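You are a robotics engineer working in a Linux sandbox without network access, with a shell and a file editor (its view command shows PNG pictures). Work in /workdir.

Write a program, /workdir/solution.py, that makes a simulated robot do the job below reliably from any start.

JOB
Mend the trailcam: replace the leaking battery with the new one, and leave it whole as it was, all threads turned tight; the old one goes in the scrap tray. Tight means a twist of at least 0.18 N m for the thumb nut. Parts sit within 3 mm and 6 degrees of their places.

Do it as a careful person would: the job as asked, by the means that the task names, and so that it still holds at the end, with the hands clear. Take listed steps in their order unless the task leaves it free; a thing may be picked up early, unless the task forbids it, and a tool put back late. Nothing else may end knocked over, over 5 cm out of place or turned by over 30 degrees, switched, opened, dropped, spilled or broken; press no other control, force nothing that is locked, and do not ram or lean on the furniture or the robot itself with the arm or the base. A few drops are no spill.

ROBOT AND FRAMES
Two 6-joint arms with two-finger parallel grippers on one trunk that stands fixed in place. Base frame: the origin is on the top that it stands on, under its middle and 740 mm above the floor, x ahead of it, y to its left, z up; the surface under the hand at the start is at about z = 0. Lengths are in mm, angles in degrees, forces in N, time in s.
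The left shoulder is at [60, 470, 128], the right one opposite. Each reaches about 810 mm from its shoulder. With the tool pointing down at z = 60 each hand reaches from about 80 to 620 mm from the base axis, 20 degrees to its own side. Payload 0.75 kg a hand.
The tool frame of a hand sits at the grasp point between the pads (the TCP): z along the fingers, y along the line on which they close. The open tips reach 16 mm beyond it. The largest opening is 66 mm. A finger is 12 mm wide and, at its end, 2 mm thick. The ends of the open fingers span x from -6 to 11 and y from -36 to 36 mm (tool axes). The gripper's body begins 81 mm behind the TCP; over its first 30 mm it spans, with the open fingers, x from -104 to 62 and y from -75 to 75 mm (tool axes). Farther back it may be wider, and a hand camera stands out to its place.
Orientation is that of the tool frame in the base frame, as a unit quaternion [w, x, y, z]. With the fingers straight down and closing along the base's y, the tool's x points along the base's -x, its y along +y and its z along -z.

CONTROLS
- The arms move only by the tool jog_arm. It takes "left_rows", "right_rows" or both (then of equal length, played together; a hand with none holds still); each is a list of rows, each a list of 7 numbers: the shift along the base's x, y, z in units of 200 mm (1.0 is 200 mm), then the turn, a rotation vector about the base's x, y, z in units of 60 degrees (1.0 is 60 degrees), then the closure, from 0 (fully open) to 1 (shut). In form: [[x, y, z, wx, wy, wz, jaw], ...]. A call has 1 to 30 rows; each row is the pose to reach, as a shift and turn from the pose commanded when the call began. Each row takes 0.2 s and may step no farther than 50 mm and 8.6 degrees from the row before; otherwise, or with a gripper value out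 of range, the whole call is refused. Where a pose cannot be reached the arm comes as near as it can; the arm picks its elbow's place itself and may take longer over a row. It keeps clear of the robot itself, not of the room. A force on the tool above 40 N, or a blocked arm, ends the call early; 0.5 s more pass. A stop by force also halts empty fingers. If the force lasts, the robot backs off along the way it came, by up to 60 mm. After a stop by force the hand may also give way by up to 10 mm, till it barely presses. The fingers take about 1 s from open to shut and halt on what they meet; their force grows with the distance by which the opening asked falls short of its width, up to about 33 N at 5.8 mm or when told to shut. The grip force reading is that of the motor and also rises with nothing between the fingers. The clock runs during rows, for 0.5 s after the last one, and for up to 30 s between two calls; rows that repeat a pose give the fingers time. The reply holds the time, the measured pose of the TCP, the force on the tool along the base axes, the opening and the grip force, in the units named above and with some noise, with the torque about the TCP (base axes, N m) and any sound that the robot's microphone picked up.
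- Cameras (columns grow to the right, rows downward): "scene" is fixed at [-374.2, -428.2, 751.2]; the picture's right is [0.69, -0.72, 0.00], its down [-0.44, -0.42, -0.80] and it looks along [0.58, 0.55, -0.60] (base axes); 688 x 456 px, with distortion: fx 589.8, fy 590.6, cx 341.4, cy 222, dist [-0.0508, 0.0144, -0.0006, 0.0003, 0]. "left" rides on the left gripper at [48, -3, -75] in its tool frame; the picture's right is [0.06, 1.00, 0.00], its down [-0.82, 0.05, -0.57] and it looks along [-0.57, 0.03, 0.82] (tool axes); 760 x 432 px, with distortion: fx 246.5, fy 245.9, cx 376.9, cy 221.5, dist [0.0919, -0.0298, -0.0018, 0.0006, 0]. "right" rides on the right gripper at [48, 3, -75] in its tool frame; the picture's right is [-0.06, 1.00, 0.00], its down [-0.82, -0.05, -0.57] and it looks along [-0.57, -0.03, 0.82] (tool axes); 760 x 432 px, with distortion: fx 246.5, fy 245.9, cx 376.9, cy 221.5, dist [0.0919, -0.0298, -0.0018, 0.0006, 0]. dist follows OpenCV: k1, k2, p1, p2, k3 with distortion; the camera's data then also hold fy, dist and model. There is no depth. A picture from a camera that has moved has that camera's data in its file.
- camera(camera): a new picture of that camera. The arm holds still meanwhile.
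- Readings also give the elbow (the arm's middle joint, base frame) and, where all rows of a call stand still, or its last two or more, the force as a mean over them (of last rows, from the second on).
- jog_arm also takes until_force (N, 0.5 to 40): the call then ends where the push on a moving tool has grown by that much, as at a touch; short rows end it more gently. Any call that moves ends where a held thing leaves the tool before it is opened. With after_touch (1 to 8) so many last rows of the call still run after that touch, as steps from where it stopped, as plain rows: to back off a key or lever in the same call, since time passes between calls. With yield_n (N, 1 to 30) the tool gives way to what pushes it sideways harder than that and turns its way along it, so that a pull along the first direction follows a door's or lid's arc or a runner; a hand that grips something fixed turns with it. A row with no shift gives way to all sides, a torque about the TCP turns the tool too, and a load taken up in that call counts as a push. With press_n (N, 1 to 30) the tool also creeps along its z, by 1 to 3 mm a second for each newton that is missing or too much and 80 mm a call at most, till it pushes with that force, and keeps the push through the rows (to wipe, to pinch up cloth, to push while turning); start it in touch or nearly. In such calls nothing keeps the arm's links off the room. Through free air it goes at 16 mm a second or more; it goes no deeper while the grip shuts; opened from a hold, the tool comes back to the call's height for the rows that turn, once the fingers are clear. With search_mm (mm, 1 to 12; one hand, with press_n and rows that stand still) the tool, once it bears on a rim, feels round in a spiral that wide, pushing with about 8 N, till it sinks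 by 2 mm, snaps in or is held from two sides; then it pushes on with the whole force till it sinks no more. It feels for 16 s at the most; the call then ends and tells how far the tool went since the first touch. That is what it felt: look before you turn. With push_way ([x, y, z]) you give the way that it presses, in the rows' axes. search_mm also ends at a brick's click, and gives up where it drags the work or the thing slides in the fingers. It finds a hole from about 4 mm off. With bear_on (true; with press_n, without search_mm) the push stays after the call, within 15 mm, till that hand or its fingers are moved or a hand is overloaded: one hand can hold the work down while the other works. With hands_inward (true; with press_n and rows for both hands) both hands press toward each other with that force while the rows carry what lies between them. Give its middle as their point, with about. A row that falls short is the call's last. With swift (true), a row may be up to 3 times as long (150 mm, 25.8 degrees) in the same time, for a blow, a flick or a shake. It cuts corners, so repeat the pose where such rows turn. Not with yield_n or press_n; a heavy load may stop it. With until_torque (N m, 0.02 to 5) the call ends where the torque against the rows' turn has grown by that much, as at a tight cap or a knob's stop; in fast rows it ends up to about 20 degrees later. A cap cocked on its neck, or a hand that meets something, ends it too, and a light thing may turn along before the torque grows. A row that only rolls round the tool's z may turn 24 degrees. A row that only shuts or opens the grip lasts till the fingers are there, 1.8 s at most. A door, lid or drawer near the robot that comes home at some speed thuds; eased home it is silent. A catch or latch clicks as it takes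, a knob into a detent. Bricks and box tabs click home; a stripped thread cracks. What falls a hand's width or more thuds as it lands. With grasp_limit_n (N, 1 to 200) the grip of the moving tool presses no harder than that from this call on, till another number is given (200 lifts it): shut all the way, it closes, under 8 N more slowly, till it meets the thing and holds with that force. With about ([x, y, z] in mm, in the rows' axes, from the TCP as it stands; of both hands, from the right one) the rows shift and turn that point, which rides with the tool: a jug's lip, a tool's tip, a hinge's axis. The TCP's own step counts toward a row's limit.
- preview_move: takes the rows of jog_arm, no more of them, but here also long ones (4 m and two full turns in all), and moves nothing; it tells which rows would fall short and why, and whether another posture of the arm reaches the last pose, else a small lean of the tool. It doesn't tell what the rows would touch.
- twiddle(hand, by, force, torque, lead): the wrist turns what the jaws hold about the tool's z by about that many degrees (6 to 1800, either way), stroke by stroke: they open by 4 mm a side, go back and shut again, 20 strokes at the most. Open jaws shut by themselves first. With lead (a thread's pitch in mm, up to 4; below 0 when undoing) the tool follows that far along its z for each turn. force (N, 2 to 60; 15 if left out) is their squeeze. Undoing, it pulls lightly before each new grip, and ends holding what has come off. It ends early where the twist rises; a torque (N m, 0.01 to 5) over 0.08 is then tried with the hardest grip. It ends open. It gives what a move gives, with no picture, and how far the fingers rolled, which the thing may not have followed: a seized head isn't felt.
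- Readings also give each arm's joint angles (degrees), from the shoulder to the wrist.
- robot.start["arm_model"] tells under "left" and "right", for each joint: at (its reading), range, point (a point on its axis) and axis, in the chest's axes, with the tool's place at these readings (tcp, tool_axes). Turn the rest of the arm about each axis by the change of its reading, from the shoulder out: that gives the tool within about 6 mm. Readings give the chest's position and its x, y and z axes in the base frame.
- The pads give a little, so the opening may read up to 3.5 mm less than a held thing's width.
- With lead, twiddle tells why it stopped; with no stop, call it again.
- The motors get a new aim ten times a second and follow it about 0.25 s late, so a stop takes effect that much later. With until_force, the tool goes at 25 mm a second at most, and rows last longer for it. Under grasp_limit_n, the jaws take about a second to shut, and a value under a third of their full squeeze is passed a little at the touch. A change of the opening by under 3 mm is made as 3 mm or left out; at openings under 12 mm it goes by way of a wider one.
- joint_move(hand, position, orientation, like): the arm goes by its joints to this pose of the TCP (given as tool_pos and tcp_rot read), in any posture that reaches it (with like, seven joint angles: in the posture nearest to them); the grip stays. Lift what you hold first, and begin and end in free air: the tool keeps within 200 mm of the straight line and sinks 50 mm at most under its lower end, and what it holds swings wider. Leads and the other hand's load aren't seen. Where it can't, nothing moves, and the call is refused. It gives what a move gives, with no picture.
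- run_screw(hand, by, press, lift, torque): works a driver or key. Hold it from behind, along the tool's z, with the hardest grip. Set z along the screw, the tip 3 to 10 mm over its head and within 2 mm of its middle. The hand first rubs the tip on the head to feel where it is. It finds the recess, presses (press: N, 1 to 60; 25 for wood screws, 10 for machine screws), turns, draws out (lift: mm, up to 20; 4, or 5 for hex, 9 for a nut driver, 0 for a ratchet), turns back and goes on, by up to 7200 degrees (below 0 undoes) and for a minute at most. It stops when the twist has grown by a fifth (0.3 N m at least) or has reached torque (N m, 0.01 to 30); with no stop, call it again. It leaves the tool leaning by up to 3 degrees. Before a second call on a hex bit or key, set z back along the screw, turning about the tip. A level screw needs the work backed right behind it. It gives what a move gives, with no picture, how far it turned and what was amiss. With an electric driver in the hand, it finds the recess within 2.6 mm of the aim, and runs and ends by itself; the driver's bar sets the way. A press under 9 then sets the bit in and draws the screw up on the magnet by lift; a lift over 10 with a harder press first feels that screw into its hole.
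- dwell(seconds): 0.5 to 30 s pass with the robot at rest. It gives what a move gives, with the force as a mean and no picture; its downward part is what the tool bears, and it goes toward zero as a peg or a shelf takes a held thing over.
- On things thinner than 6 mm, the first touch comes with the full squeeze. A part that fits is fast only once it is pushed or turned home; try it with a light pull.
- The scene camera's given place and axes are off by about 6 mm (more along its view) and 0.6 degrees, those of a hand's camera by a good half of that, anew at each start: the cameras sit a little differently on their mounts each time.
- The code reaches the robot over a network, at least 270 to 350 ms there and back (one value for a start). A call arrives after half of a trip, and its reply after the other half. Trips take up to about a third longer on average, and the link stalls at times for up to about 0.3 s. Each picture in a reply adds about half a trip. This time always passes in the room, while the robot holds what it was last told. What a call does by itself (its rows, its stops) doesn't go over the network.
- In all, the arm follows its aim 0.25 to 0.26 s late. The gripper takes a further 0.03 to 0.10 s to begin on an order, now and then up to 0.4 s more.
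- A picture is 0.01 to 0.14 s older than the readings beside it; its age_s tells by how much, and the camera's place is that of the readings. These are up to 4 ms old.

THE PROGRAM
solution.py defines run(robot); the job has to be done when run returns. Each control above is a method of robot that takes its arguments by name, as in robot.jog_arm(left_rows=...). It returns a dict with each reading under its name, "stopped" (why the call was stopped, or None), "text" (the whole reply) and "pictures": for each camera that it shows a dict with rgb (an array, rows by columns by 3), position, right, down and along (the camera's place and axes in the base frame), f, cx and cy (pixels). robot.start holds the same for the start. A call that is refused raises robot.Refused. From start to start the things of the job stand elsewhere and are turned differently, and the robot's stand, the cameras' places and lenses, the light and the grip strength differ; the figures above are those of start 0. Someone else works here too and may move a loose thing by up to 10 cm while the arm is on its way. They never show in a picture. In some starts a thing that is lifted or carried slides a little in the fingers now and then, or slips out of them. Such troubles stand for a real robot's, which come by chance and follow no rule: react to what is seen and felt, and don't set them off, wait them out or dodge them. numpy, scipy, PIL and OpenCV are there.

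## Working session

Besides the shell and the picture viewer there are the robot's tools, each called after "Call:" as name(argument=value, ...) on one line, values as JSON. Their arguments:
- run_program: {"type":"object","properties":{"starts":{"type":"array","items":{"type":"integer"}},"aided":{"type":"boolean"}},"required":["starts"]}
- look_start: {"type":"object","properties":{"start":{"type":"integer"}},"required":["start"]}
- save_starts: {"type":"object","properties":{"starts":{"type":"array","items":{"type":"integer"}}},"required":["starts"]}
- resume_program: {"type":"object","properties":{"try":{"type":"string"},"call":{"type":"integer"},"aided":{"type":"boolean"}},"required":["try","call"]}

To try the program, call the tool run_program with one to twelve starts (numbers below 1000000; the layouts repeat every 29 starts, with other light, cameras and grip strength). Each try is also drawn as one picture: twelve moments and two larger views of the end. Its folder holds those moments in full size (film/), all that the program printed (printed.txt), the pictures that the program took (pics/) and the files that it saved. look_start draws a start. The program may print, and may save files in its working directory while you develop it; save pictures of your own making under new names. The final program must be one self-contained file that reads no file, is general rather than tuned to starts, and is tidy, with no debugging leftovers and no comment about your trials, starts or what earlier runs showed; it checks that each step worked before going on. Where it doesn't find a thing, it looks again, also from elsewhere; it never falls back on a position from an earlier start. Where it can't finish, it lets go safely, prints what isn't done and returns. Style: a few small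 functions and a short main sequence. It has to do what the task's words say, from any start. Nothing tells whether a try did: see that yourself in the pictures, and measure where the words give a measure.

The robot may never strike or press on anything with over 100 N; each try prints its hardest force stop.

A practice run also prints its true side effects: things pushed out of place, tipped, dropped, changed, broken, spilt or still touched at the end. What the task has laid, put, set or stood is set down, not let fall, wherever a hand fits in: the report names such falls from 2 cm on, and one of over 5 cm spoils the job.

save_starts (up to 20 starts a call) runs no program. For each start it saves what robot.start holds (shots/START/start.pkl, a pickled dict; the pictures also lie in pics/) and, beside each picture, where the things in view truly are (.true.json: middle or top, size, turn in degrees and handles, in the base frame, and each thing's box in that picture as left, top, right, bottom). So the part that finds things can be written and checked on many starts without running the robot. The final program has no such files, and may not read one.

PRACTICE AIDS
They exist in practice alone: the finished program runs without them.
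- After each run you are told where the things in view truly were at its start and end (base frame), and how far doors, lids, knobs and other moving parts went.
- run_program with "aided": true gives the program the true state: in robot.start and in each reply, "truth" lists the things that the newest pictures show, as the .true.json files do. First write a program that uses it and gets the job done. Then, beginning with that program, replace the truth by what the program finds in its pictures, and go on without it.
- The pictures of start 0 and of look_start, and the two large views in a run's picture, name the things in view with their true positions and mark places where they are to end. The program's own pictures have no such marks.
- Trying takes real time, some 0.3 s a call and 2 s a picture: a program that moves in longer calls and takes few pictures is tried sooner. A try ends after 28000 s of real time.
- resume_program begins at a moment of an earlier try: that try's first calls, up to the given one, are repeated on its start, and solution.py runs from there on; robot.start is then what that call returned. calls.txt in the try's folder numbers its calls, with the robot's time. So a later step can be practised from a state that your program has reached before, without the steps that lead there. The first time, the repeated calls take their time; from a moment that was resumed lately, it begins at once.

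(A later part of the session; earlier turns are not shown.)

```bash
cd /workdir/dev; ls; wc -l src/*; cat src/a_geom.py src/d_arm.py
```

```text
bare.py
build.sh
carve.py
corr.pkl
dat.py
fing.pkl
kin.py
lay.py
leak.py
lib0.py
m1.py
mont.py
old
only_survey.py
plan.py
poses.pkl
s1.py
see.py
slides.py
src
sub.py
t1.py
t10.py
t11.py
t12.py
t13.py
t14.py
t15.py
t16.py
t17.py
t18.py
t19.py
t2.py
t20.py
t21.py
t22.py
t3.py
t4.py
t5.py
t6.py
t7.py
t8.py
t9.py
t_fallen.py
tipz.py
vis0.py
wrap.py
   61 src/a_geom.py
  195 src/b_vision.py
   93 src/c_things.py
  248 src/d_arm.py
  292 src/e_bench.py
  347 src/f_job.py
 1236 total
from operator import itemgetter

import cv2
import numpy as np
from scipy.spatial import ConvexHull
from scipy.spatial.transform import Rotation

X, Y, Z = np.eye(3)
DOWN = np.diag([1.0, -1, -1, 1])  # turns an upright frame into that of a hand with its fingers down


class Failed(Exception):
    """A step that cannot be finished."""


class Mishap(Failed):
    """A step that went wrong and can be tried again."""


# ---------------------------------------------------------------- frames

def frame(at=(0, 0, 0), turn=(0, 0, 0)):
    """4x4 pose from a place and a rotation vector in degrees."""
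    pose = np.eye(4)
    pose[:3, :3] = cv2.Rodrigues(np.radians(np.array(turn, float)))[0]
    pose[:3, 3] = at
    return pose


def upright(x, y, z=0.0, yaw=0.0):
    return frame((x, y, z), Z * yaw)


def raised(pose, by):
    return frame(Z * by) @ pose


def inv(pose):
    return np.linalg.inv(pose)


def apply(pose, points):
    return np.asarray(points, float) @ pose[:3, :3].T + pose[:3, 3]


def turn_between(a, b):
    """Rotation vector (base axes, degrees) that takes pose a's axes to pose b's."""
    return Rotation.from_matrix(b[:3, :3] @ a[:3, :3].T).as_rotvec(degrees=True)


def heading(vector):
    return np.degrees(np.arctan2(vector[1], vector[0]))


def wrap(angle):
    return (angle + 180) % 360 - 180


def norm(vectors):
    return np.linalg.norm(vectors, axis=-1)

# ---------------------------------------------------------------- an arm

UPPER_ARM, ELBOW_BEND, FOREARM, HAND = 305.85, 11.227, 300.0, 199.7
TIP, FULL_GAP, TRUNK_RADIUS = 18.7, 66.0, 31
MOUNTS = {'left': frame((47.9, -2.9, -73.6), (-28.07, -26.43, 83.65)),
          'right': frame((48.1, 2.9, -74.8), (-26.86, -28.54, 90.21))}
FINGER_EDGE = np.array([(17.7, 19.7, -28.1), (9.0, -0.3, 16.5), (-1.3, -0.35, 16.5), (-16.7, 3.4, -32.5)])
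FINGER_ROOT = np.array([(31, 70, -50), (-25, 5.4, -59), (-25, 70, -59)])
JOINT_SLACK = np.array([0.2, 0.65, 0.45, 0.1, 0.3, 0.25])


def forward(joints):
    """The tool's pose, seen from the shoulder."""
    swing, lift, elbow, twist, wrist, roll = joints
    return (frame(turn=Z * swing) @ frame(turn=Y * (lift + ELBOW_BEND)) @ frame(Z * UPPER_ARM, Y * (elbow - ELBOW_BEND))
            @ frame(Z * FOREARM, Z * twist) @ frame(turn=Y * wrist) @ frame(Z * HAND, Z * roll))


def backward(pose):
    """The joints, elbow up, for a pose seen from the shoulder."""
    wrist = apply(pose, -Z * HAND)
    span, swing = norm(wrist), heading(wrist)
    lean = heading((wrist[2], norm(wrist[:2])))
    upper, fore = (np.degrees(np.arccos(min(1, (a * a + span * span - b * b) / (2 * a * span))))
                   for a, b in ((UPPER_ARM, FOREARM), (FOREARM, UPPER_ARM)))
    rest = inv(frame(turn=Z * swing) @ frame(turn=Y * (lean + fore))) @ pose
    return np.array([swing, lean - upper - ELBOW_BEND, upper + fore + ELBOW_BEND, heading(rest[:2, 2]),
                     np.degrees(np.arccos(rest[2, 2])), heading((-rest[2, 0], rest[2, 1]))])


def yielding(joints, press):
    """How far the soft joints give under the arm's weight while the hand presses down with this force."""
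    upper, fore = np.sin(np.radians(joints[1] + np.array([ELBOW_BEND, joints[2]])))
    return np.array([0, 1.05 * upper + 0.53 * fore - 0.05 * press * (upper + fore), (0.4 - 0.05 * press) * fore, 0, 0, 0])


def finger_outline():
    edges = []
    for side in (-1, 1):
        corners = (FINGER_EDGE + Y * FULL_GAP / 2) * (1, side, 1)
        edges += [(a + (b - a) * part, (b - a) / norm(b - a), -side * Y)
                  for a, b in zip(corners, corners[1:]) for part in np.linspace(0.1, 0.9, 24)]
    return np.array(edges)


class Arm:
    """One arm with its camera. Poses are true ones: the readings are corrected by what the pictures have shown.

    errors holds the shift and turn of the arm's stand, the offsets of its joints, the shift and turn of its
    camera, and the shift and turn by which the reading of one picture is off.
    """

    SPREAD = np.array([30, 30, 6, 0.7, 0.7, 3] + [1, 1, 1, 3, 2.5, 2] + [0.5, 0.5, 0.7, 0.25, 0.25, 0.25]
                      + [0.2, 0.2, 0.2, 0.05, 0.05, 0.05])

    def __init__(self, robot, side):
        self.robot, self.side, self.reply = robot, side, robot.start
        self.outward = 1 if side == 'left' else -1
        self.shoulder = frame((60, 470 * self.outward, 128))
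        self.forget_errors()
        self.mount = MOUNTS[side]
        self.bias, self.slack = np.zeros(6), JOINT_SLACK.copy()
        self.aim, self.jaw = None, 0.0
        self.calibrated = False
        self.load, self.hold = None, None

    def forget_errors(self):
        self.errors, self.doubt = np.zeros(24), np.diag(self.SPREAD ** 2)

    def read(self, name):
        return self.reply[f'{self.side}_{name}']

    @property
    def joints(self):
        pose = frame(self.read('tool_pos'), Rotation.from_quat(np.roll(self.read('tcp_rot'), -1)).as_rotvec(True))
        return backward(inv(self.shoulder) @ pose)

    @property
    def pose(self):
        return self.stand(self.errors) @ forward(self.joints + self.errors[6:12])

    @property
    def holding(self):
        return self.load is not None and self.read('finger_gap') > self.load.grip_width - 5

    def stand(self, errors):
        return self.shoulder @ frame(errors[:3], errors[3:6])

    def solve(self, pose):
        return backward(inv(self.stand(self.errors)) @ pose) - self.errors[6:12]

    def reaches(self, pose):
        _, _, elbow, twist, wrist, roll = abs(self.solve(pose))
        to_trunk = norm(np.linspace(self.shoulder[:2, 3], apply(pose, -Z * HAND)[:2], 20)).min()
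        return 28 < elbow < 160 and twist < 80 and 20 < wrist < 122 and roll < 165 and to_trunk > TRUNK_RADIUS + 40

    def facing(self, point, roll):
        """The pose at this point with the fingers down and the wrist at this roll."""
        return upright(*point, heading(point - self.shoulder[:3, 3]) + 180 - roll) @ DOWN

    def drawn_in(self, pose):
        """The pose, shifted toward the shoulder as far as the reach demands."""
        inward = (self.shoulder - pose)[:3, 3] * (1, 1, 0)
        shifted = (frame(inward * part) @ pose for part in np.arange(0, 0.6, 0.005))
        return next((pose for pose in shifted if self.solve(pose)[2] > 32), pose)

    def camera(self, errors, joints):
        return (self.stand(errors) @ forward(joints + errors[6:12])
                @ frame(errors[12:15] + errors[18:21], errors[15:18] + errors[21:]) @ self.mount)

    def look(self):
        view = View(self.robot.camera(camera=self.side)['pictures'][self.side])
        view.joints = backward(inv(self.shoulder) @ view.pose @ inv(MOUNTS[self.side]))
        view.pose = self.camera(self.errors, view.joints)
        for side in (-1, 1):
            corners = (np.vstack([FINGER_EDGE, FINGER_ROOT]) + Y * self.read('finger_gap') / 2) * (1, side, 1)
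            hull = cv2.convexHull(np.int32(view.pixels(apply(inv(self.mount), corners))))
            cv2.fillConvexPoly(view.clear, hull, 0)
            cv2.polylines(view.clear, [hull], True, 0, 7)
        return view

    def find_mount(self):
        """Finds where the camera sits on the hand, by the open fingers in its picture."""
        view, edges = View(self.robot.camera(camera=self.side)['pictures'][self.side]), finger_outline()
        fits = [view.fit(lambda pose: edges, lambda x: inv(frame(x[:3], x[3:]) @ MOUNTS[self.side]), np.zeros(6),
                         np.diag([8, 4, 11, 0.06, 0.06, 0.06]), np.array([a, b, 0.0, 0, 0, 0]))
                for a in (-6, -2, 2, 6) for b in (-3, 0, 3)]
        share, x, _ = max(fits, key=itemgetter(0))
        if share > 0.6:
            self.mount = frame(x[:3], x[3:]) @ MOUNTS[self.side]
        return share > 0.6

    def register(self, view, solids, place):
        """Corrects the arm's errors by a thing of known place in the picture. Returns how well it fits, or 0."""
        def fit(start):
            return view.fit(lambda pose: view.outline(solids, pose), lambda x: inv(self.camera(x, view.joints)) @ place,
                            self.errors, self.doubt, start, (14, 10, 7, 5, 3, 2, 2))
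        share, errors, doubt = fit(self.errors)
        if share < 0.9:
            share, errors, doubt = fit(errors)
        if share < 0.78:
            return 0
        self.errors[:18], self.doubt[:18, :18] = errors[:18], doubt[:18, :18]
        self.doubt[:3, :3] += 0.01 * np.eye(3)
        return share

    def anchor(self):
        """Shifts and turns the frame of all poses so that the arm stands where it should. Returns that change."""
        stand = frame(self.errors[:3], self.errors[3:6])
        level = upright(*self.errors[:2], 0, self.errors[5])
        self.errors[:6] = 0, 0, self.errors[2], *turn_between(np.eye(4), inv(level) @ stand)
        return self.shoulder @ inv(level) @ inv(self.shoulder)

    def send(self, rows, aim, **limits):
        """Plays rows of shift and turn that lead to this aim. Returns whether they ended at the torque asked."""
        rows = [[*map(float, shift / 200), *map(float, turn / 60), self.jaw] for shift, turn in rows]
        self.reply = self.robot.jog_arm(**{f'{self.side}_rows': rows}, **limits)
        stopped = self.reply['stopped']
        self.aim = self.joints if stopped else aim
        if stopped and 'torque' not in stopped:
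            raise Mishap(stopped)
        return bool(stopped)

    def reset_aim(self):
        """In free air: commands the pose that holds the arm where it is, so that the command is known."""
        joints = self.joints
        self.aim, self.bias = joints - yielding(joints, 0), np.zeros(6)
        pose = self.shoulder @ forward(self.aim)
        self.reply = self.robot.joint_move(hand=self.side, position=pose[:3, 3].tolist(),
                                           orientation=np.roll(Rotation.from_matrix(pose[:3, :3]).as_quat(), 1).tolist())

    def move(self, goal, pace=30.0, press=None):
        """Goes straight to a pose, leading each joint by its sag and friction. press: the force that it is to bear."""
        start, end = self.joints, self.solve(goal)
        here, there = forward(start)[:3, 3], forward(end)[:3, 3]
        turn = abs(end - start)[[0, 3, 5]].sum() + abs((end - start)[[1, 2, 4]].sum())
        count = int(max(norm(there - here) / pace, turn / 6.5)) + 1
        aims, way, last = [], np.zeros(6), start
        for part in np.r_[np.linspace(0, 1, count + 1)[1:], 1, 1]:
            pose = forward(start + (end - start) * part)
            pose[:3, 3] = here + (there - here) * part
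            joints = backward(pose)
            way, last = np.clip(way + (joints - last) / 0.1, -1, 1), joints
            aims.append(joints - yielding(joints, press or 0) + self.bias + way * self.slack)
        aims.append(aims[-1] - way * self.slack)
        for part in np.array_split(aims, len(aims) // 24 + 1):
            origin = forward(self.aim)
            self.send([((pose - origin)[:3, 3], turn_between(origin, pose)) for pose in map(forward, part)], part[-1])
        if press is None:
            short = np.clip(end - self.joints, -0.6, 0.6) * (abs(way) > 0.9)
            self.bias += 0.3 * short
            self.slack = np.clip(self.slack + 0.2 * short * way, 0.4 * JOINT_SLACK, 1.8 * JOINT_SLACK)

    def travel(self, goal):
        """Goes to a pose; unless it is close by, high enough for the fingers and their load to clear the trailcam."""
        height = STUD_TOP + 18 + (self.load.grip_height if self.load else TIP)

        def way_up(pose):
            rise = height - pose[2, 3]
            straight = max([0] + [by for by in np.linspace(0, rise, 30) if self.reaches(raised(pose, by))])
            return [raised(pose, straight)] * bool(straight > 3) + [self.drawn_in(raised(pose, rise))] * bool(rise > straight + 3)
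        close = norm((goal - self.pose)[:2, 3]) < 38 and norm(turn_between(self.pose, goal)) < 12
        for pose in [goal] if close else way_up(self.pose) + way_up(goal)[::-1] + [goal]:
            self.move(pose, 22 if self.load else 32)

    def settle(self, goal, tip=10.0, within=0.5):
        """Brings the point that lies tip beyond the TCP onto the goal's axis. The last bit is left to the wrist,
        which is finer than the arm. Returns the goal with the slight lean that this takes."""
        point, leaned = apply(goal, Z * tip), goal
        for _ in range(8):
            self.move(leaned, 15)
            wrist = apply(self.pose, -Z * HAND)
            leaned = goal.copy()
            if norm((wrist - apply(goal, -Z * HAND)) * (1, 1, 1.8)) < 2.3:
                axis = (point - wrist) / norm(point - wrist)
                leaned = frame(turn=np.degrees(np.cross(goal[:3, 2], axis))) @ goal
                leaned[:3, 3] = wrist + axis * HAND
                if norm((apply(self.pose, Z * tip) - point)[:2]) < within:
                    break
        return raised(leaned, goal[2, 3] - leaned[2, 3])

    def lower(self, goal, force):
        """Feels its way down toward and past the goal till it bears with this force. Returns the height left."""
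        press = 0.0
        start = left = self.pose[2, 3] - goal[2, 3]
        while press < force - 3 and left > -8:
            step = 6 if press == 0 and 9 < left < start - 9 else 3
            self.move(raised(goal, left - step), step / 2, press)
            gained, left = left - self.pose[2, 3] + goal[2, 3], self.pose[2, 3] - goal[2, 3]
            press = max(0.0, press + 1.5 * (step - gained) - 1)
        return left

    def roll(self, by, rest=0, **limits):
        """Rolls the wrist alone, clockwise from above, and rests. Returns whether it ended at the torque asked."""
        axis, angles = forward(self.aim)[:3, 2], np.linspace(0, by, int(abs(by) / 21) + 2)[1:]
        rows = [(0 * Z, axis * angle) for angle in [*angles, *[by] * rest]]
        return self.send(rows, self.aim + (0, 0, 0, 0, 0, by), **limits)

    def open(self, gap=FULL_GAP):
        self.jaw = float(max(0.0, 1 - gap / FULL_GAP))
        self.send([(0 * Z, 0 * Z)], self.aim)

    def shut(self, force=200):
        self.jaw = 1.0
        self.send([(0 * Z, 0 * Z)], self.aim, grasp_limit_n=force)
        return self.read('finger_gap')
```

```bash
cd /workdir/dev; cat src/e_bench.py
```

```text
# ---------------------------------------------------------------- the bench: what stands where

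ROBOT_FEET = [(0, 0, 80, 105), (0, 0, TRUNK_RADIUS, 270),  # x, y, radius, height
              *((60, y, radius, height) for y in (-470, 470) for radius, height in ((135, 30), (65, 270)))]
LOOKOUTS, LOOKOUT_HEIGHT = ((200, 110), (300, 200), (130, 260)), 325


def beyond(x, y, half_length, half_width):
    """Distance from a rectangle about the origin; below 0 inside it."""
    dx, dy = abs(x) - half_length, abs(y) - half_width
    return np.hypot(np.maximum(dx, 0), np.maximum(dy, 0)) + np.minimum(np.maximum(dx, dy), 0)


def distance(thing, pose, points):
    """Level distance of points from the thing's footprint."""
    x, y, _ = apply(inv(pose), points).T
    return np.hypot(x, y) - thing.width / 2 if thing.round else beyond(x, y, thing.length / 2, thing.width / 2)


def hand_room(grip, gap, obstacles):
    """Distance, across the fingers, from the hand at this pose to the nearest of these points."""
    x, y, z = apply(inv(grip), obstacles).T
    body, camera = beyond(x + 21, y, 83, 75)[z < -73], beyond(x - 48, y, 27, 26)[z < -56]
    fingers = beyond(x, y, np.minimum(16 - 0.3 * z, 32), np.minimum(gap / 2 + 12 - 0.45 * z, 75))[z < TIP + 3]
    off_table = apply(grip, [(-104, 0, -81), (66, 0, -62)])[:, 2].min() > 15
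    return np.r_[body, camera, fingers, 100 if off_table else -100].min()


def best_grip(arm, part, pose, hold, obstacles, least_room=-6, any_way=False):
    """The part's pose, turned to suit the arm if it is round, and the hand's pose on it; None, None if there is none.

    hold is the part's pose in the hand; with any_way the hand may also lean, or take the part the other way round.
    """
    near, options = obstacles[norm((obstacles - pose[:3, 3])[:, :2]) < 260], []
    for yaw in range(0, 360, 10 if part.round else 180 if any_way else 360):
        turned = pose @ upright(0, 0, 0, yaw)
        for lean in (0, 15, -15, 30, -30) if any_way else (0,):
            grip = turned @ inv(hold) @ frame(Z * (12 - abs(lean) / 15), Y * lean) @ frame(-Z * 12)
            room = hand_room(grip, part.grip_width + 20, near)
            if room > least_room and arm.reaches(grip) and arm.reaches(raised(grip, 65)):
                *_, twist, _, roll = abs(arm.solve(grip))
                strain = 0.8 * abs(lean) + 0.05 * twist + (0.02 * roll if part.round else yaw / 15)
                options.append((min(4 * room, room + 24, 44) - strain, turned if part.round else pose, grip))
    return max(options, key=itemgetter(0), default=[None] * 3)[1:]


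class Bench:
    """The two arms, the nearer one first, and what is known of the things."""

    def __init__(self, robot):
        self.robot, self.arms = robot, [Arm(robot, 'left'), Arm(robot, 'right')]
        self.trailcam = Thing('trailcam', [block(136, 52, 0, 165)], 'green')
        self.tray = Thing('scrap tray', TRAY, 'red')
        self.nuts = [Part('thumb nut', NUT, 'grey', (x, 165), grip_height=21, entry=12, home=8.7)
                     for x in (STUD_X, -STUD_X)]
        self.cover = Part('cover', COVER, 'green', (0, 125), grip_height=35, entry=52, home=2.2)
        self.bar = Part('contact bar', BAR, 'red', (0, 147), grip_height=24, entry=30, home=8)
        self.cells = [Battery('battery', -30), Battery('leaking battery', 0), Battery('battery', 30)]
        self.new_cell = Battery('new battery', 0, grip_height=40, rise=None)
        self.parts = [*self.nuts, self.cover, self.bar, *self.cells, self.new_cell]
        self.bare = np.zeros(len(SQUARES), bool)

    def seat(self, part):
        return self.trailcam.pose @ part.place

    def assembly(self):
        """The solids of the trailcam as it now is."""
        return BODY + [solid.at(raised(part.place, part.rise))
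                       for part in self.parts if part.rise is not None for solid in part.solids]

    def standing(self, but):
        return [thing for thing in (self.trailcam, self.tray, *self.parts) if thing.pose is not None and thing is not but]

    def note_place(self, thing, pose):
        """Records where a thing stands; the table close round it hides nothing else."""
        thing.pose = pose
        self.bare |= distance(thing, pose, SQUARES) < 12 + thing.height / 5

    def free_squares(self, but):
        """The squares that were seen bare, and on which nothing is known to stand but this thing."""
        free = closed(self.bare.reshape(GRID.shape[:2]), 5) > 0
        free[[0, -1]] = free[:, [0, -1]] = False
        return np.all([free.ravel(), norm(SQUARES) > TRUNK_RADIUS]
                      + [distance(thing, thing.pose, SQUARES) > 3 for thing in self.standing(but)], axis=0)

    def heights(self, but):
        """How high things stand on each square. What is not known is taken to rise steeply, as the leaflet does."""
        taken = ~self.free_squares(but)
        depth = cv2.dilate(np.float32(taken).reshape(GRID.shape[:2]), np.ones((25, 1)))
        for column in range(1, depth.shape[1]):
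            depth[:, column] *= depth[:, column - 1] + 1
        heights = 25 + 11 * depth.ravel()
        for x, y, radius, height in ROBOT_FEET:
            heights[norm(SQUARES[:, :2] - (x, y)) < radius] = height
        for thing in self.standing(but):
            heights[distance(thing, thing.pose, SQUARES) <= 3] = 123 if thing is self.trailcam else thing.height
        return (heights * taken).reshape(GRID.shape[:2])

    def obstacles(self, but):
        """Points on the sides of all that stands on the table but this thing."""
        heights, points = self.heights(but), []
        for level in range(0, 270, 30):
            rim = (heights > level) > cv2.erode(np.uint8(heights > level), None)
            points.append(GRID[rim] + np.outer(np.minimum(heights[rim], level + 30), Z))
        upper = [solid.samples[::4, 0] for solid in self.assembly()[len(BODY):]]
        studs = drum(3, 150, STUD_TOP, [(-STUD_X, 0), (STUD_X, 0)]).corners
        return np.vstack(points + [apply(self.trailcam.pose, np.vstack(upper + [studs]))])

    def free_spot(self, giver, taker):
        """A pose on the bare table, near the trailcam, where the giver can stand its load and the taker get at it."""
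        part, spots = giver.load, []
        obstacles = self.obstacles(part)
        for at in SQUARES[self.free_squares(part) & (SQUARES[:, :2] % 18 == 0).all(1) & (SQUARES[:, 0] > 40)]:
            reach = {arm: norm((at - arm.shoulder[:3, 3])[:2]) for arm in self.arms}
            if all(200 < reach[arm] < 550 for arm in (giver, taker)):
                near = obstacles[norm((obstacles - at)[:, :2]) < 200]
                far = 0.5 * norm(at - self.trailcam.pose[:3, 3]) + 2 * max(reach[giver], reach[taker], 440)
                shared = max(reach.values()) < 620  # kept for passing things from hand to hand
                for pose in (upright(*at, yaw) for yaw in range(0, 1 if part.round else 360, 30)):
                    gaps = distance(part, pose, near)
                    gap, to_tall = np.r_[gaps, 60].min(), np.r_[gaps[near[:, 2] > 100], 130].min()
                    if gap > 25 and (part.round or abs(taker.solve(pose @ part.grip)[5]) < 110):
                        spots.append((far + 150 * shared - 4 * gap - 2 * to_tall, pose))
        for room in (25, 10):
            for _, pose in sorted(spots, key=itemgetter(0))[:500]:
                if best_grip(taker, part, pose, inv(part.grip), obstacles, room)[0] is not None:
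                    pose, _ = best_grip(giver, part, pose, giver.hold, obstacles, room)
                    if pose is not None:
                        return pose
        raise Failed(f'there is no free place for the {part.name}')

    def use(self, arm):
        """Makes this arm the one at work, with the other out of its way."""
        if arm is not self.arm:
            withdraw(self.arm)
        self.arm = arm
        if not arm.calibrated:
            survey(self, arm)
        return arm


def withdraw(arm):
    arm.travel(arm.drawn_in(raised(arm.pose, LOOKOUT_HEIGHT - arm.pose[2, 3])))
    arm.move(arm.facing((270, 420 * arm.outward, LOOKOUT_HEIGHT), 0))


# ---------------------------------------------------------------- finding things

def look_round(arm, x, y):
    """Pictures to all sides from above this place."""
    views = []
    if not arm.load:
        arm.open()
    for roll in (-144, -72, 0, 72, 144):
        arm.travel(arm.drawn_in(arm.facing((max(x, 130), y, LOOKOUT_HEIGHT), roll)))
        views.append(arm.look())
    return views


def lock_on(bench, arm, views, solids):
    """Gives the arm its first fix on the trailcam, by the sighting that the pictures bear out best."""
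    def fix(sighting):
        _, pose, first = sighting
        known = pose if bench.trailcam.pose is None else bench.trailcam.pose
        arm.forget_errors()
        arm.errors[:3] = (known - pose)[:3, 3]
        if norm(arm.errors[:3]) < 90 and arm.register(first, solids, known):
            return sum(arm.register(view, solids, known) for view in views), known
        arm.forget_errors()
        return 0, None
    shape = Thing('trailcam', [block(136, 52, 0, 125 if bench.cover.rise is None else 165)], 'green')
    seen = sorted([(*sighting, view) for view in views for sighting in sightings(view, shape)], key=itemgetter(0))
    return fix(max(seen[-5:], key=lambda sighting: fix(sighting)[0]))[1] if seen else None


def survey(bench, arm):
    """Finds the trailcam, learns the arm's errors from it, and notes the bare table, the tray and the new battery."""
    solids = bench.assembly()
    arm.forget_errors()
    arm.open()
    mounted = arm.find_mount()
    for x, y in LOOKOUTS:
        views = look_round(arm, x, y * arm.outward)
        mounted = arm.find_mount() or mounted
        pose = lock_on(bench, arm, views, solids) if mounted else None
        if pose is not None:
            break
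    else:
        raise Failed('the trailcam was not found')
    misfits = []
    for roll in (140, 80, 25, -25, -80, -140):
        arm.travel(arm.drawn_in(arm.facing(apply(pose, Z * 220), roll) @ frame(X * 60, Y * 4 * np.sign(roll))))
        views.append(arm.look())
        if not arm.register(views[-1], solids, pose):
            misfits.append(views[-1])
    if sum(not arm.register(view, solids, pose) for view in misfits) > 1:
        raise Mishap('the pictures of the trailcam disagree')
    arm.calibrated = True
    if bench.trailcam.pose is None:
        bench.note_place(bench.trailcam, arm.anchor() @ pose)
    for view in views:
        view.pose = arm.camera(arm.errors, view.joints)
        bench.bare |= view.shows('table', SQUARES)
    for thing in (bench.tray, bench.new_cell):
        if thing.pose is None and bench.cover.rise == 0 and bench.new_cell.rise is None:
            spot(bench, thing, views)


def in_sight(bench, thing, pose, eye):
    """Whether the line of sight to the thing's top is clear of the others that could be taken for it."""
    top = apply(pose, Z * thing.height)
    for other in bench.standing(thing):
        line = np.linspace(top, eye + (top - eye) * (eye[2] - other.height) / (eye[2] - top[2]), 9)
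        if thing.colour in (other.colour, 'label') and distance(other, other.pose, line).min() < 5:
            return False
    return True


def spot(bench, thing, views):
    """Notes where these pictures show the thing standing. Returns whether they do."""
    where, found = thing.pose is None or bench.free_squares(thing), []
    for view in views:
        for _, pose in sightings(view, thing, where):
            score = np.mean(sorted(other.likeness(thing, pose) for other in views)[-2:])
            if score > 0.5 and in_sight(bench, thing, pose, view.pose[:3, 3]):
                last = view.pose if thing.pose is None else thing.pose
                found.append((score - norm((pose - last)[:2, 3]) / 1000, pose))
    if found:
        pose = max(found, key=itemgetter(0))[1]
        reversed_ = thing.pose is not None and pose[:3, 0] @ thing.pose[:3, 0] < 0
        bench.note_place(thing, pose @ upright(0, 0, 0, 180 * reversed_))
    return bool(found)


def spot_fallen(bench, cell, views):
    """Notes whether these pictures show the battery lying, and which way its blue minus end then points."""
    cell.regard_as(lying=True)
    cell.regard_as(lying=spot(bench, cell, views))
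    end = block(8, 16, 18, 22).corners + X * 15
    cell.pose = max(cell.pose, cell.pose @ upright(0, 0, 0, 180),
                    key=lambda pose: sum(view.shows('grey', apply(pose, end)).sum() for view in views))
    return cell.lying


def search(bench, thing):
    """Looks for a thing from above where it was, then from elsewhere."""
    arms = [bench.arm] if bench.arm.load else bench.arms
    last = [] if thing.pose is None else [(bench.arm, *thing.pose[:2, 3])]
    for arm, x, y in last + [(arm, x, y * arm.outward) for arm in arms for x, y in LOOKOUTS]:
        views = look_round(bench.use(arm), x, y)
        if (last and isinstance(thing, Battery) and spot_fallen(bench, thing, views)) or spot(bench, thing, views):
            return
    raise Failed(f'the {thing.name} was not found')


def hover(bench, arm, thing):
    """Brings the hand over a thing on the table, following it if it has been moved.

    Returns the poses of part and hand for taking it, or for setting the load on it; None, None if this arm can't.
    """
    for _ in range(6):
        part, hold = (arm.load, arm.hold) if arm.load else (thing, inv(thing.grip))
        viewpoint = frame((-10, 0, -170) if arm.load else (20 * (part.length > 100), 0, -100))
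        pose, grip = best_grip(bench.use(arm), part, thing.pose, hold, bench.obstacles(thing), any_way=not arm.load)
        if pose is None:
            return None, None
        arm.travel(arm.drawn_in(grip @ viewpoint))
        view = arm.look()
        if not spot(bench, thing, [view]):
            search(bench, thing)
        elif norm((thing.pose - pose)[:2, 3]) < 12 and (part.round or norm(turn_between(thing.pose, pose)) < 10):
            exact = measure(view, thing, thing.pose, [5, 4, 0.5, 0.3, 0.3, 0.01 if thing.round else 4])
            exact = upright(*exact[:3, 3], heading((pose if part.round else exact)[:, 0]))
            return exact, exact @ inv(pose) @ grip
    raise Failed(f'the {thing.name} was not found')


def check_leak(bench):
    """Makes sure that the crusted, greenish battery is the middle one, which stands plus end up like the new one."""
    arm = bench.use(bench.arms[0])
    for yaw in (90, 0, -90):
        arm.travel(arm.drawn_in(bench.trailcam.pose @ upright(0, 0, 215, yaw) @ DOWN))
        view = arm.look()
        tops = [sample(view.rgb, view.pixels(apply(inv(view.pose) @ bench.seat(cell), drum(8, 47, 48).corners)))
                for cell in bench.cells]
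        one, middle, other = np.log(np.median(tops, axis=1) + 6) @ (-0.5, 1, -0.5)
        if middle > max(one, other) + 0.025:
            return
    raise Failed('the middle battery does not seem to be the leaking one')
```

```bash
cd /workdir/dev; cat src/f_job.py
```

```text
# ---------------------------------------------------------------- taking and putting

def over(part, grip):
    """The hand's pose drawn back from this grip till the fingertips are clear of the part."""
    return grip @ frame(Z * (part.grip_height - part.height - TIP - 7))


def close_on(arm, part, force=200):
    """Shuts the fingers on the part; a little higher if they meet something wider."""
    for _ in range(3):
        gap = arm.shut(force)
        if gap < part.grip_width + 1.5:
            break
        arm.open(part.grip_width + 14)
        arm.move(raised(arm.pose, 1.5))
    if not -4 < gap - part.grip_width < 1.5:
        raise Mishap('the fingers did not close on it')


def grasp(arm, part, grip):
    """From over the part: brings the open fingers down round it and shuts them."""
    arm.open(part.grip_width + 20)
    goal = frame((grip - over(part, grip))[:3, 3]) @ arm.settle(over(part, grip), within=1.2)
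    for _ in range(2):
        arm.move(goal, 6)
        if (arm.pose - grip)[2, 3] < 5.5:
            arm.settle(grip, within=0.8)
            return close_on(arm, part)
    raise Mishap('the fingers came down on something')


def lift(arm, part, pose, by):
    """Lifts the gripped part, which is at this pose."""
    arm.load, arm.hold = part, inv(arm.pose) @ pose
    part.pose = part.rise = None
    arm.move(raised(arm.pose, by), 4, 0)


def check_hold(arm):
    """Measures how the load now lies in the fingers."""
    if not arm.holding:
        raise Mishap('it slipped out of the fingers')
    view = arm.look()
    tool = view.pose @ inv(frame(arm.errors[12:15], arm.errors[15:18]) @ arm.mount)
    tilt = 1.5 if arm.hold[2, 2] < -0.99 else 0.2  # the camera of a leaning hand cannot tell the tilt
    arm.hold = inv(tool) @ measure(view, arm.load, tool @ arm.hold, [1.5, 0.5, 3, 0.5, tilt, 0.5], (0, 4, 8))


def let_go(arm, part, play=14):
    """Opens the fingers and lifts them clear of the part."""
    arm.load = None
    arm.open(part.grip_width + play)
    arm.move(raised(arm.pose, part.height - part.grip_height + TIP + 10), 6)


def pick_up(bench, part, arms):
    """Picks the part up from the table with the first of these arms that can get at it, and returns that arm."""
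    for arm in arms:
        bench.use(arm).open()
        pose, grip = hover(bench, arm, part)
        if pose is not None:
            arm.move(over(part, grip), 20)
            if arm.look().likeness(part, pose) < 0.2:
                raise Mishap('it has been moved')
            grasp(arm, part, grip)
            lift(arm, part, pose, 40)
            check_hold(arm)
            return arm
    raise Failed(f'no hand can get at the {part.name}')


def take(bench, part):
    """Gets the part, from wherever it is, into the proper grip of the nearer arm, and returns that arm."""
    nearer = bench.arms[0]
    if part.rise is not None:
        take_off(bench, bench.use(nearer), part)
        return nearer
    above = apply(part.pose, Z * (part.grip_height + 65))
    arm = pick_up(bench, part, sorted(bench.arms, key=lambda arm: not arm.reaches(arm.facing(above, 0))))
    for _ in range(5):
        proper = norm(turn_between(part.grip, inv(arm.hold))) < 8
        if proper and part.lying:
            part.regard_as(lying=False)
            arm.hold = arm.hold @ part.FALLEN
        elif proper and arm is nearer:
            return arm
        arm = hand_over(bench, arm, nearer)
    raise Mishap('no proper grip was got')


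def take_off(bench, arm, part):
    """Lifts the part off the trailcam."""
    if part in bench.nuts:
        pose = unscrew(bench, arm, part)
    else:
        pose = raised(bench.seat(part), part.rise)
        arm.travel(over(part, pose @ part.grip))
        grasp(arm, part, pose @ part.grip)
    lift(arm, part, pose, part.entry - part.rise + 8)


def set_down(bench, arm, pose):
    """Stands the load at this pose, feeling for what bears it."""
    part = arm.load
    arm.travel(raised(pose @ inv(arm.hold), 40))
    check_hold(arm)
    goal = pose @ inv(arm.hold)
    arm.move(raised(goal, 12), 8)
    arm.lower(goal, 8)
    arm.move(arm.pose, press=0)
    there = arm.pose @ arm.hold
    bench.note_place(part, upright(*there[:3, 3], heading(there[:, 0])))
    let_go(arm, part)


def hand_over(bench, giver, taker):
    """Gets the load into a fresh grip of the taker by way of the table."""
    part = giver.load
    set_down(bench, giver, bench.free_spot(giver, taker))
    return pick_up(bench, part, [taker])


def insert(arm, seat):
    """Lowers the load onto its seat. Where it is held up, it is lifted a little and tried at the likeliest place left."""
    part = arm.load
    arm.travel(raised(seat @ part.grip, part.entry + 14))
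    check_hold(arm)
    offsets = np.stack(np.meshgrid(*[np.arange(-5, 5.1, 0.2)] * 2, 0), -1).reshape(-1, 3)
    chance, left = 1 / (1 + norm(offsets / (1.5, 1, 1)) ** 3), part.entry + 1
    for _ in range(20):
        offset, before = offsets[chance.argmax()], left
        goal = arm.settle(seat @ frame(offset + Z * (left + 3)) @ inv(arm.hold), part.grip_height)
        left = arm.lower(raised(goal, -left - 3), 9)
        if left < part.home:
            return
        reached = (inv(seat) @ arm.pose @ arm.hold)[:3, 3] * (1, 1, 0)
        for tried in (offset, reached):
            chance *= 1 - 0.7 * np.exp(-norm(offsets - tried) ** 2 / 0.8)
        if left < before - 4:
            chance /= 1 + norm((offsets - reached) / 1.8) ** 4
        arm.move(raised(arm.pose, 3), 3, 0)
    raise Mishap('it does not go in')


def feel(bench, arm, part, start=0):
    """Feels with the shut fingertips, from so far above, whether and how high the part sits on its place."""
    top = raised(bench.seat(part), part.height + TIP) @ DOWN
    arm.travel(raised(top, start + 12))
    arm.shut()
    left = arm.lower(raised(arm.settle(raised(top, start + 6), within=1.5), -start - 6), 8)
    arm.move(raised(top, left + 15), 8, 0)
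    part.rise = None if left < -3.5 else 0 if left < 2.3 else left


# ---------------------------------------------------------------- threads

PITCH, THREAD_LENGTH, STROKE = 1.0, 6.0, 300
TWIST_AIM, TWIST_LEAST = 0.29, 0.23  # N m; the job asks for 0.18


def nut_pose(bench, arm, nut, rise, roll):
    """The nut's pose on its stud, turned to suit a wrist at this roll."""
    return arm.facing(apply(bench.seat(nut), Z * rise), roll) @ DOWN


def comes_up(arm):
    """Whether what the hand holds follows a light pull."""
    held = arm.pose
    arm.move(raised(held, 3), press=-6)
    free = (arm.pose - held)[2, 3] > 2.2
    arm.move(arm.pose if free else held, press=0)
    return free


def regrip(arm, nut, pose, force=200):
    arm.open(nut.width + 12)
    arm.roll(arm.solve(pose @ nut.grip)[5] - arm.joints[5])
    arm.settle(pose @ nut.grip, within=0.8)
    close_on(arm, nut, force)


def unscrew(bench, arm, nut):
    """Turns the nut off its thread, stroke by stroke. Returns its pose in the hand."""
    pose = nut_pose(bench, arm, nut, nut.rise, STROKE / 2)
    arm.travel(over(nut, pose @ nut.grip))
    grasp(arm, nut, pose @ nut.grip)
    for _ in range(16):
        hold = inv(arm.pose) @ pose
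        arm.roll(-STROKE)
        nut.rise = min(nut.rise + PITCH * STROKE / 360, THREAD_LENGTH)
        if comes_up(arm):
            return arm.pose @ hold
        pose = nut_pose(bench, arm, nut, nut.rise, STROKE / 2)
        regrip(arm, nut, pose)
    raise Mishap('it does not come off')


def tighten(arm, friction):
    """Turns the gripped nut on in small steps up to the twist aimed at. Returns the greatest twist that it bore."""
    twist = 0
    for step in range(45):
        arm.roll(1.5, rest=6)
        twist = max(twist, arm.read('ft_torque')[2] - friction)
        if twist > TWIST_AIM or (step > 5 and twist < 0.07):
            break
    return twist


def screw_on(bench, arm, nut):
    """Runs the nut, which the hand holds on its stud, down with a light grip, and then tightens it."""
    arm.move(arm.pose, press=4)
    arm.roll(STROKE, rest=6, until_torque=0.14)
    friction = [arm.read('ft_torque')[2]]
    if comes_up(arm):
        raise Mishap('it did not catch its thread')
    arm.load, nut.rise = None, THREAD_LENGTH - PITCH
    for stroke in range(14):
        regrip(arm, nut, nut_pose(bench, arm, nut, 1, -STROKE / 2), 20)
        seated = arm.roll(STROKE, rest=6, until_torque=0.14)
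        friction.append(arm.read('ft_torque')[2])
        nut.rise = max(nut.rise - PITCH * STROKE / 360, 0)
        if seated or stroke > 8:
            let_go(arm, nut, 20)
            arm.reset_aim()
            grasp(arm, nut, nut_pose(bench, arm, nut, 0, -60) @ nut.grip)
            if tighten(arm, max(np.median(friction), 0)) > TWIST_LEAST:
                return let_go(arm, nut)
    raise Mishap('it does not get tight')


# ---------------------------------------------------------------- the job

def prepare(bench, _):
    """Finds the things, and gives the work to the arm that is nearer to the trailcam."""
    for arm in bench.arms:
        arm.reset_aim()
    withdraw(bench.arms[1])
    bench.use(bench.arms[0])
    for thing in (bench.tray, bench.new_cell):
        if thing.pose is None:
            search(bench, thing)
    pose = bench.trailcam.pose
    bench.arms.sort(key=lambda arm: norm((arm.shoulder - pose)[:2, 3]))
    if pose[:3, 0] @ (bench.arms[0].shoulder - pose)[:3, 3] < 0:
        bench.trailcam.pose = pose @ upright(0, 0, 0, 180)


def remove(bench, part):
    if part.rise is None:
        return search(bench, part)
    arm = take(bench, part)
    set_down(bench, arm, bench.free_spot(arm, arm))


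def scrap(bench, cell):
    if cell.rise == 0:
        check_leak(bench)
    arm = take(bench, cell)
    pose, _ = hover(bench, arm, bench.tray)
    if pose is None:
        arm = hand_over(bench, arm, bench.arms[arm is bench.arms[0]])
        pose, _ = hover(bench, arm, bench.tray)
    if pose is None:
        raise Failed('no hand can get at the scrap tray')
    set_down(bench, arm, raised(pose, TRAY_FLOOR))
    arm.open()
    arm.travel(arm.drawn_in(raised(arm.pose, 75) @ frame(X * 20)))
    stands, cell.pose = cell.pose, None
    if not spot(bench, bench.tray, [arm.look()]):
        search(bench, bench.tray)
    cell.pose = stands
    if distance(bench.tray, bench.tray.pose, stands[:3, 3]) > -cell.width / 2:
        raise Mishap('it is not in the tray')


def fit(bench, part):
    arm = take(bench, part)
    if part in bench.nuts:
        insert(arm, nut_pose(bench, arm, part, 0, -STROKE / 2))
        screw_on(bench, arm, part)
    else:
        insert(arm, bench.seat(part))
        arm.move(arm.pose, press=0)
        part.rise = 0
        let_go(arm, part, 4 if part.round else 14)  # rails run close beside the batteries
    feel(bench, arm, part)
    if part.rise != 0:
        raise Mishap('it does not sit in its place')


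def recover(bench):
    """After a mishap: lifts the hand clear, stands what it still holds on the table, and finds what it has lost."""
    arm, part = bench.arm, bench.arm.load
    if arm.holding:
        last = None
    else:
        last, arm.load = part and arm.pose @ arm.hold, None
        arm.open(arm.read('finger_gap') + 5)
    arm.move(arm.drawn_in(raised(arm.pose, 60)), 4, 0)
    arm.reset_aim()
    if arm.load:
        set_down(bench, arm, bench.free_spot(arm, arm))
    elif part:
        if norm((last - bench.seat(part))[:2, 3]) < 8:
            feel(bench, arm, part, part.entry)
        if part.rise is None:
            part.pose = upright(*last[:2, 3], 0, heading(last[:, 0]))


def attempt(bench, step, part):
    """Does a step, beginning it anew after a mishap."""
    for tried in range(5):
        try:
            if tried:
                recover(bench)
                if isinstance(part, Battery) and part.pose is not None:
                    search(bench, part)
            return step(bench, part)
        except (Mishap, bench.robot.Refused) as mishap:
            print(f'{step.__name__} {part.name}: {mishap}')
    raise Failed(f'the {part.name} could not be handled')


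def stand_clear(bench):
    """Lets go of what is still held, on the table if that can be done, and takes the hand away."""
    try:
        if bench.arm.load:
            recover(bench)
    except (Failed, bench.robot.Refused) as trouble:
        print(f'Could not set the part down: {trouble}')
    bench.arm.open(bench.arm.read('finger_gap') + 5)
    withdraw(bench.arm)


def run(robot):
    bench = Bench(robot)
    outer = [*bench.nuts, bench.cover, bench.bar]
    steps = [(prepare, bench.trailcam), *((remove, part) for part in outer),
             (scrap, bench.cells[1]), (fit, bench.new_cell), *((fit, part) for part in reversed(outer))]
    try:
        while steps:
            attempt(bench, *steps[0])
            steps.pop(0)
        print('The trailcam is mended.')
    except Failed as trouble:
        print(f'Stopped, as {trouble}. Not done:', ', '.join(f'{step.__name__} {part.name}' for step, part in steps))
    stand_clear(bench)
```

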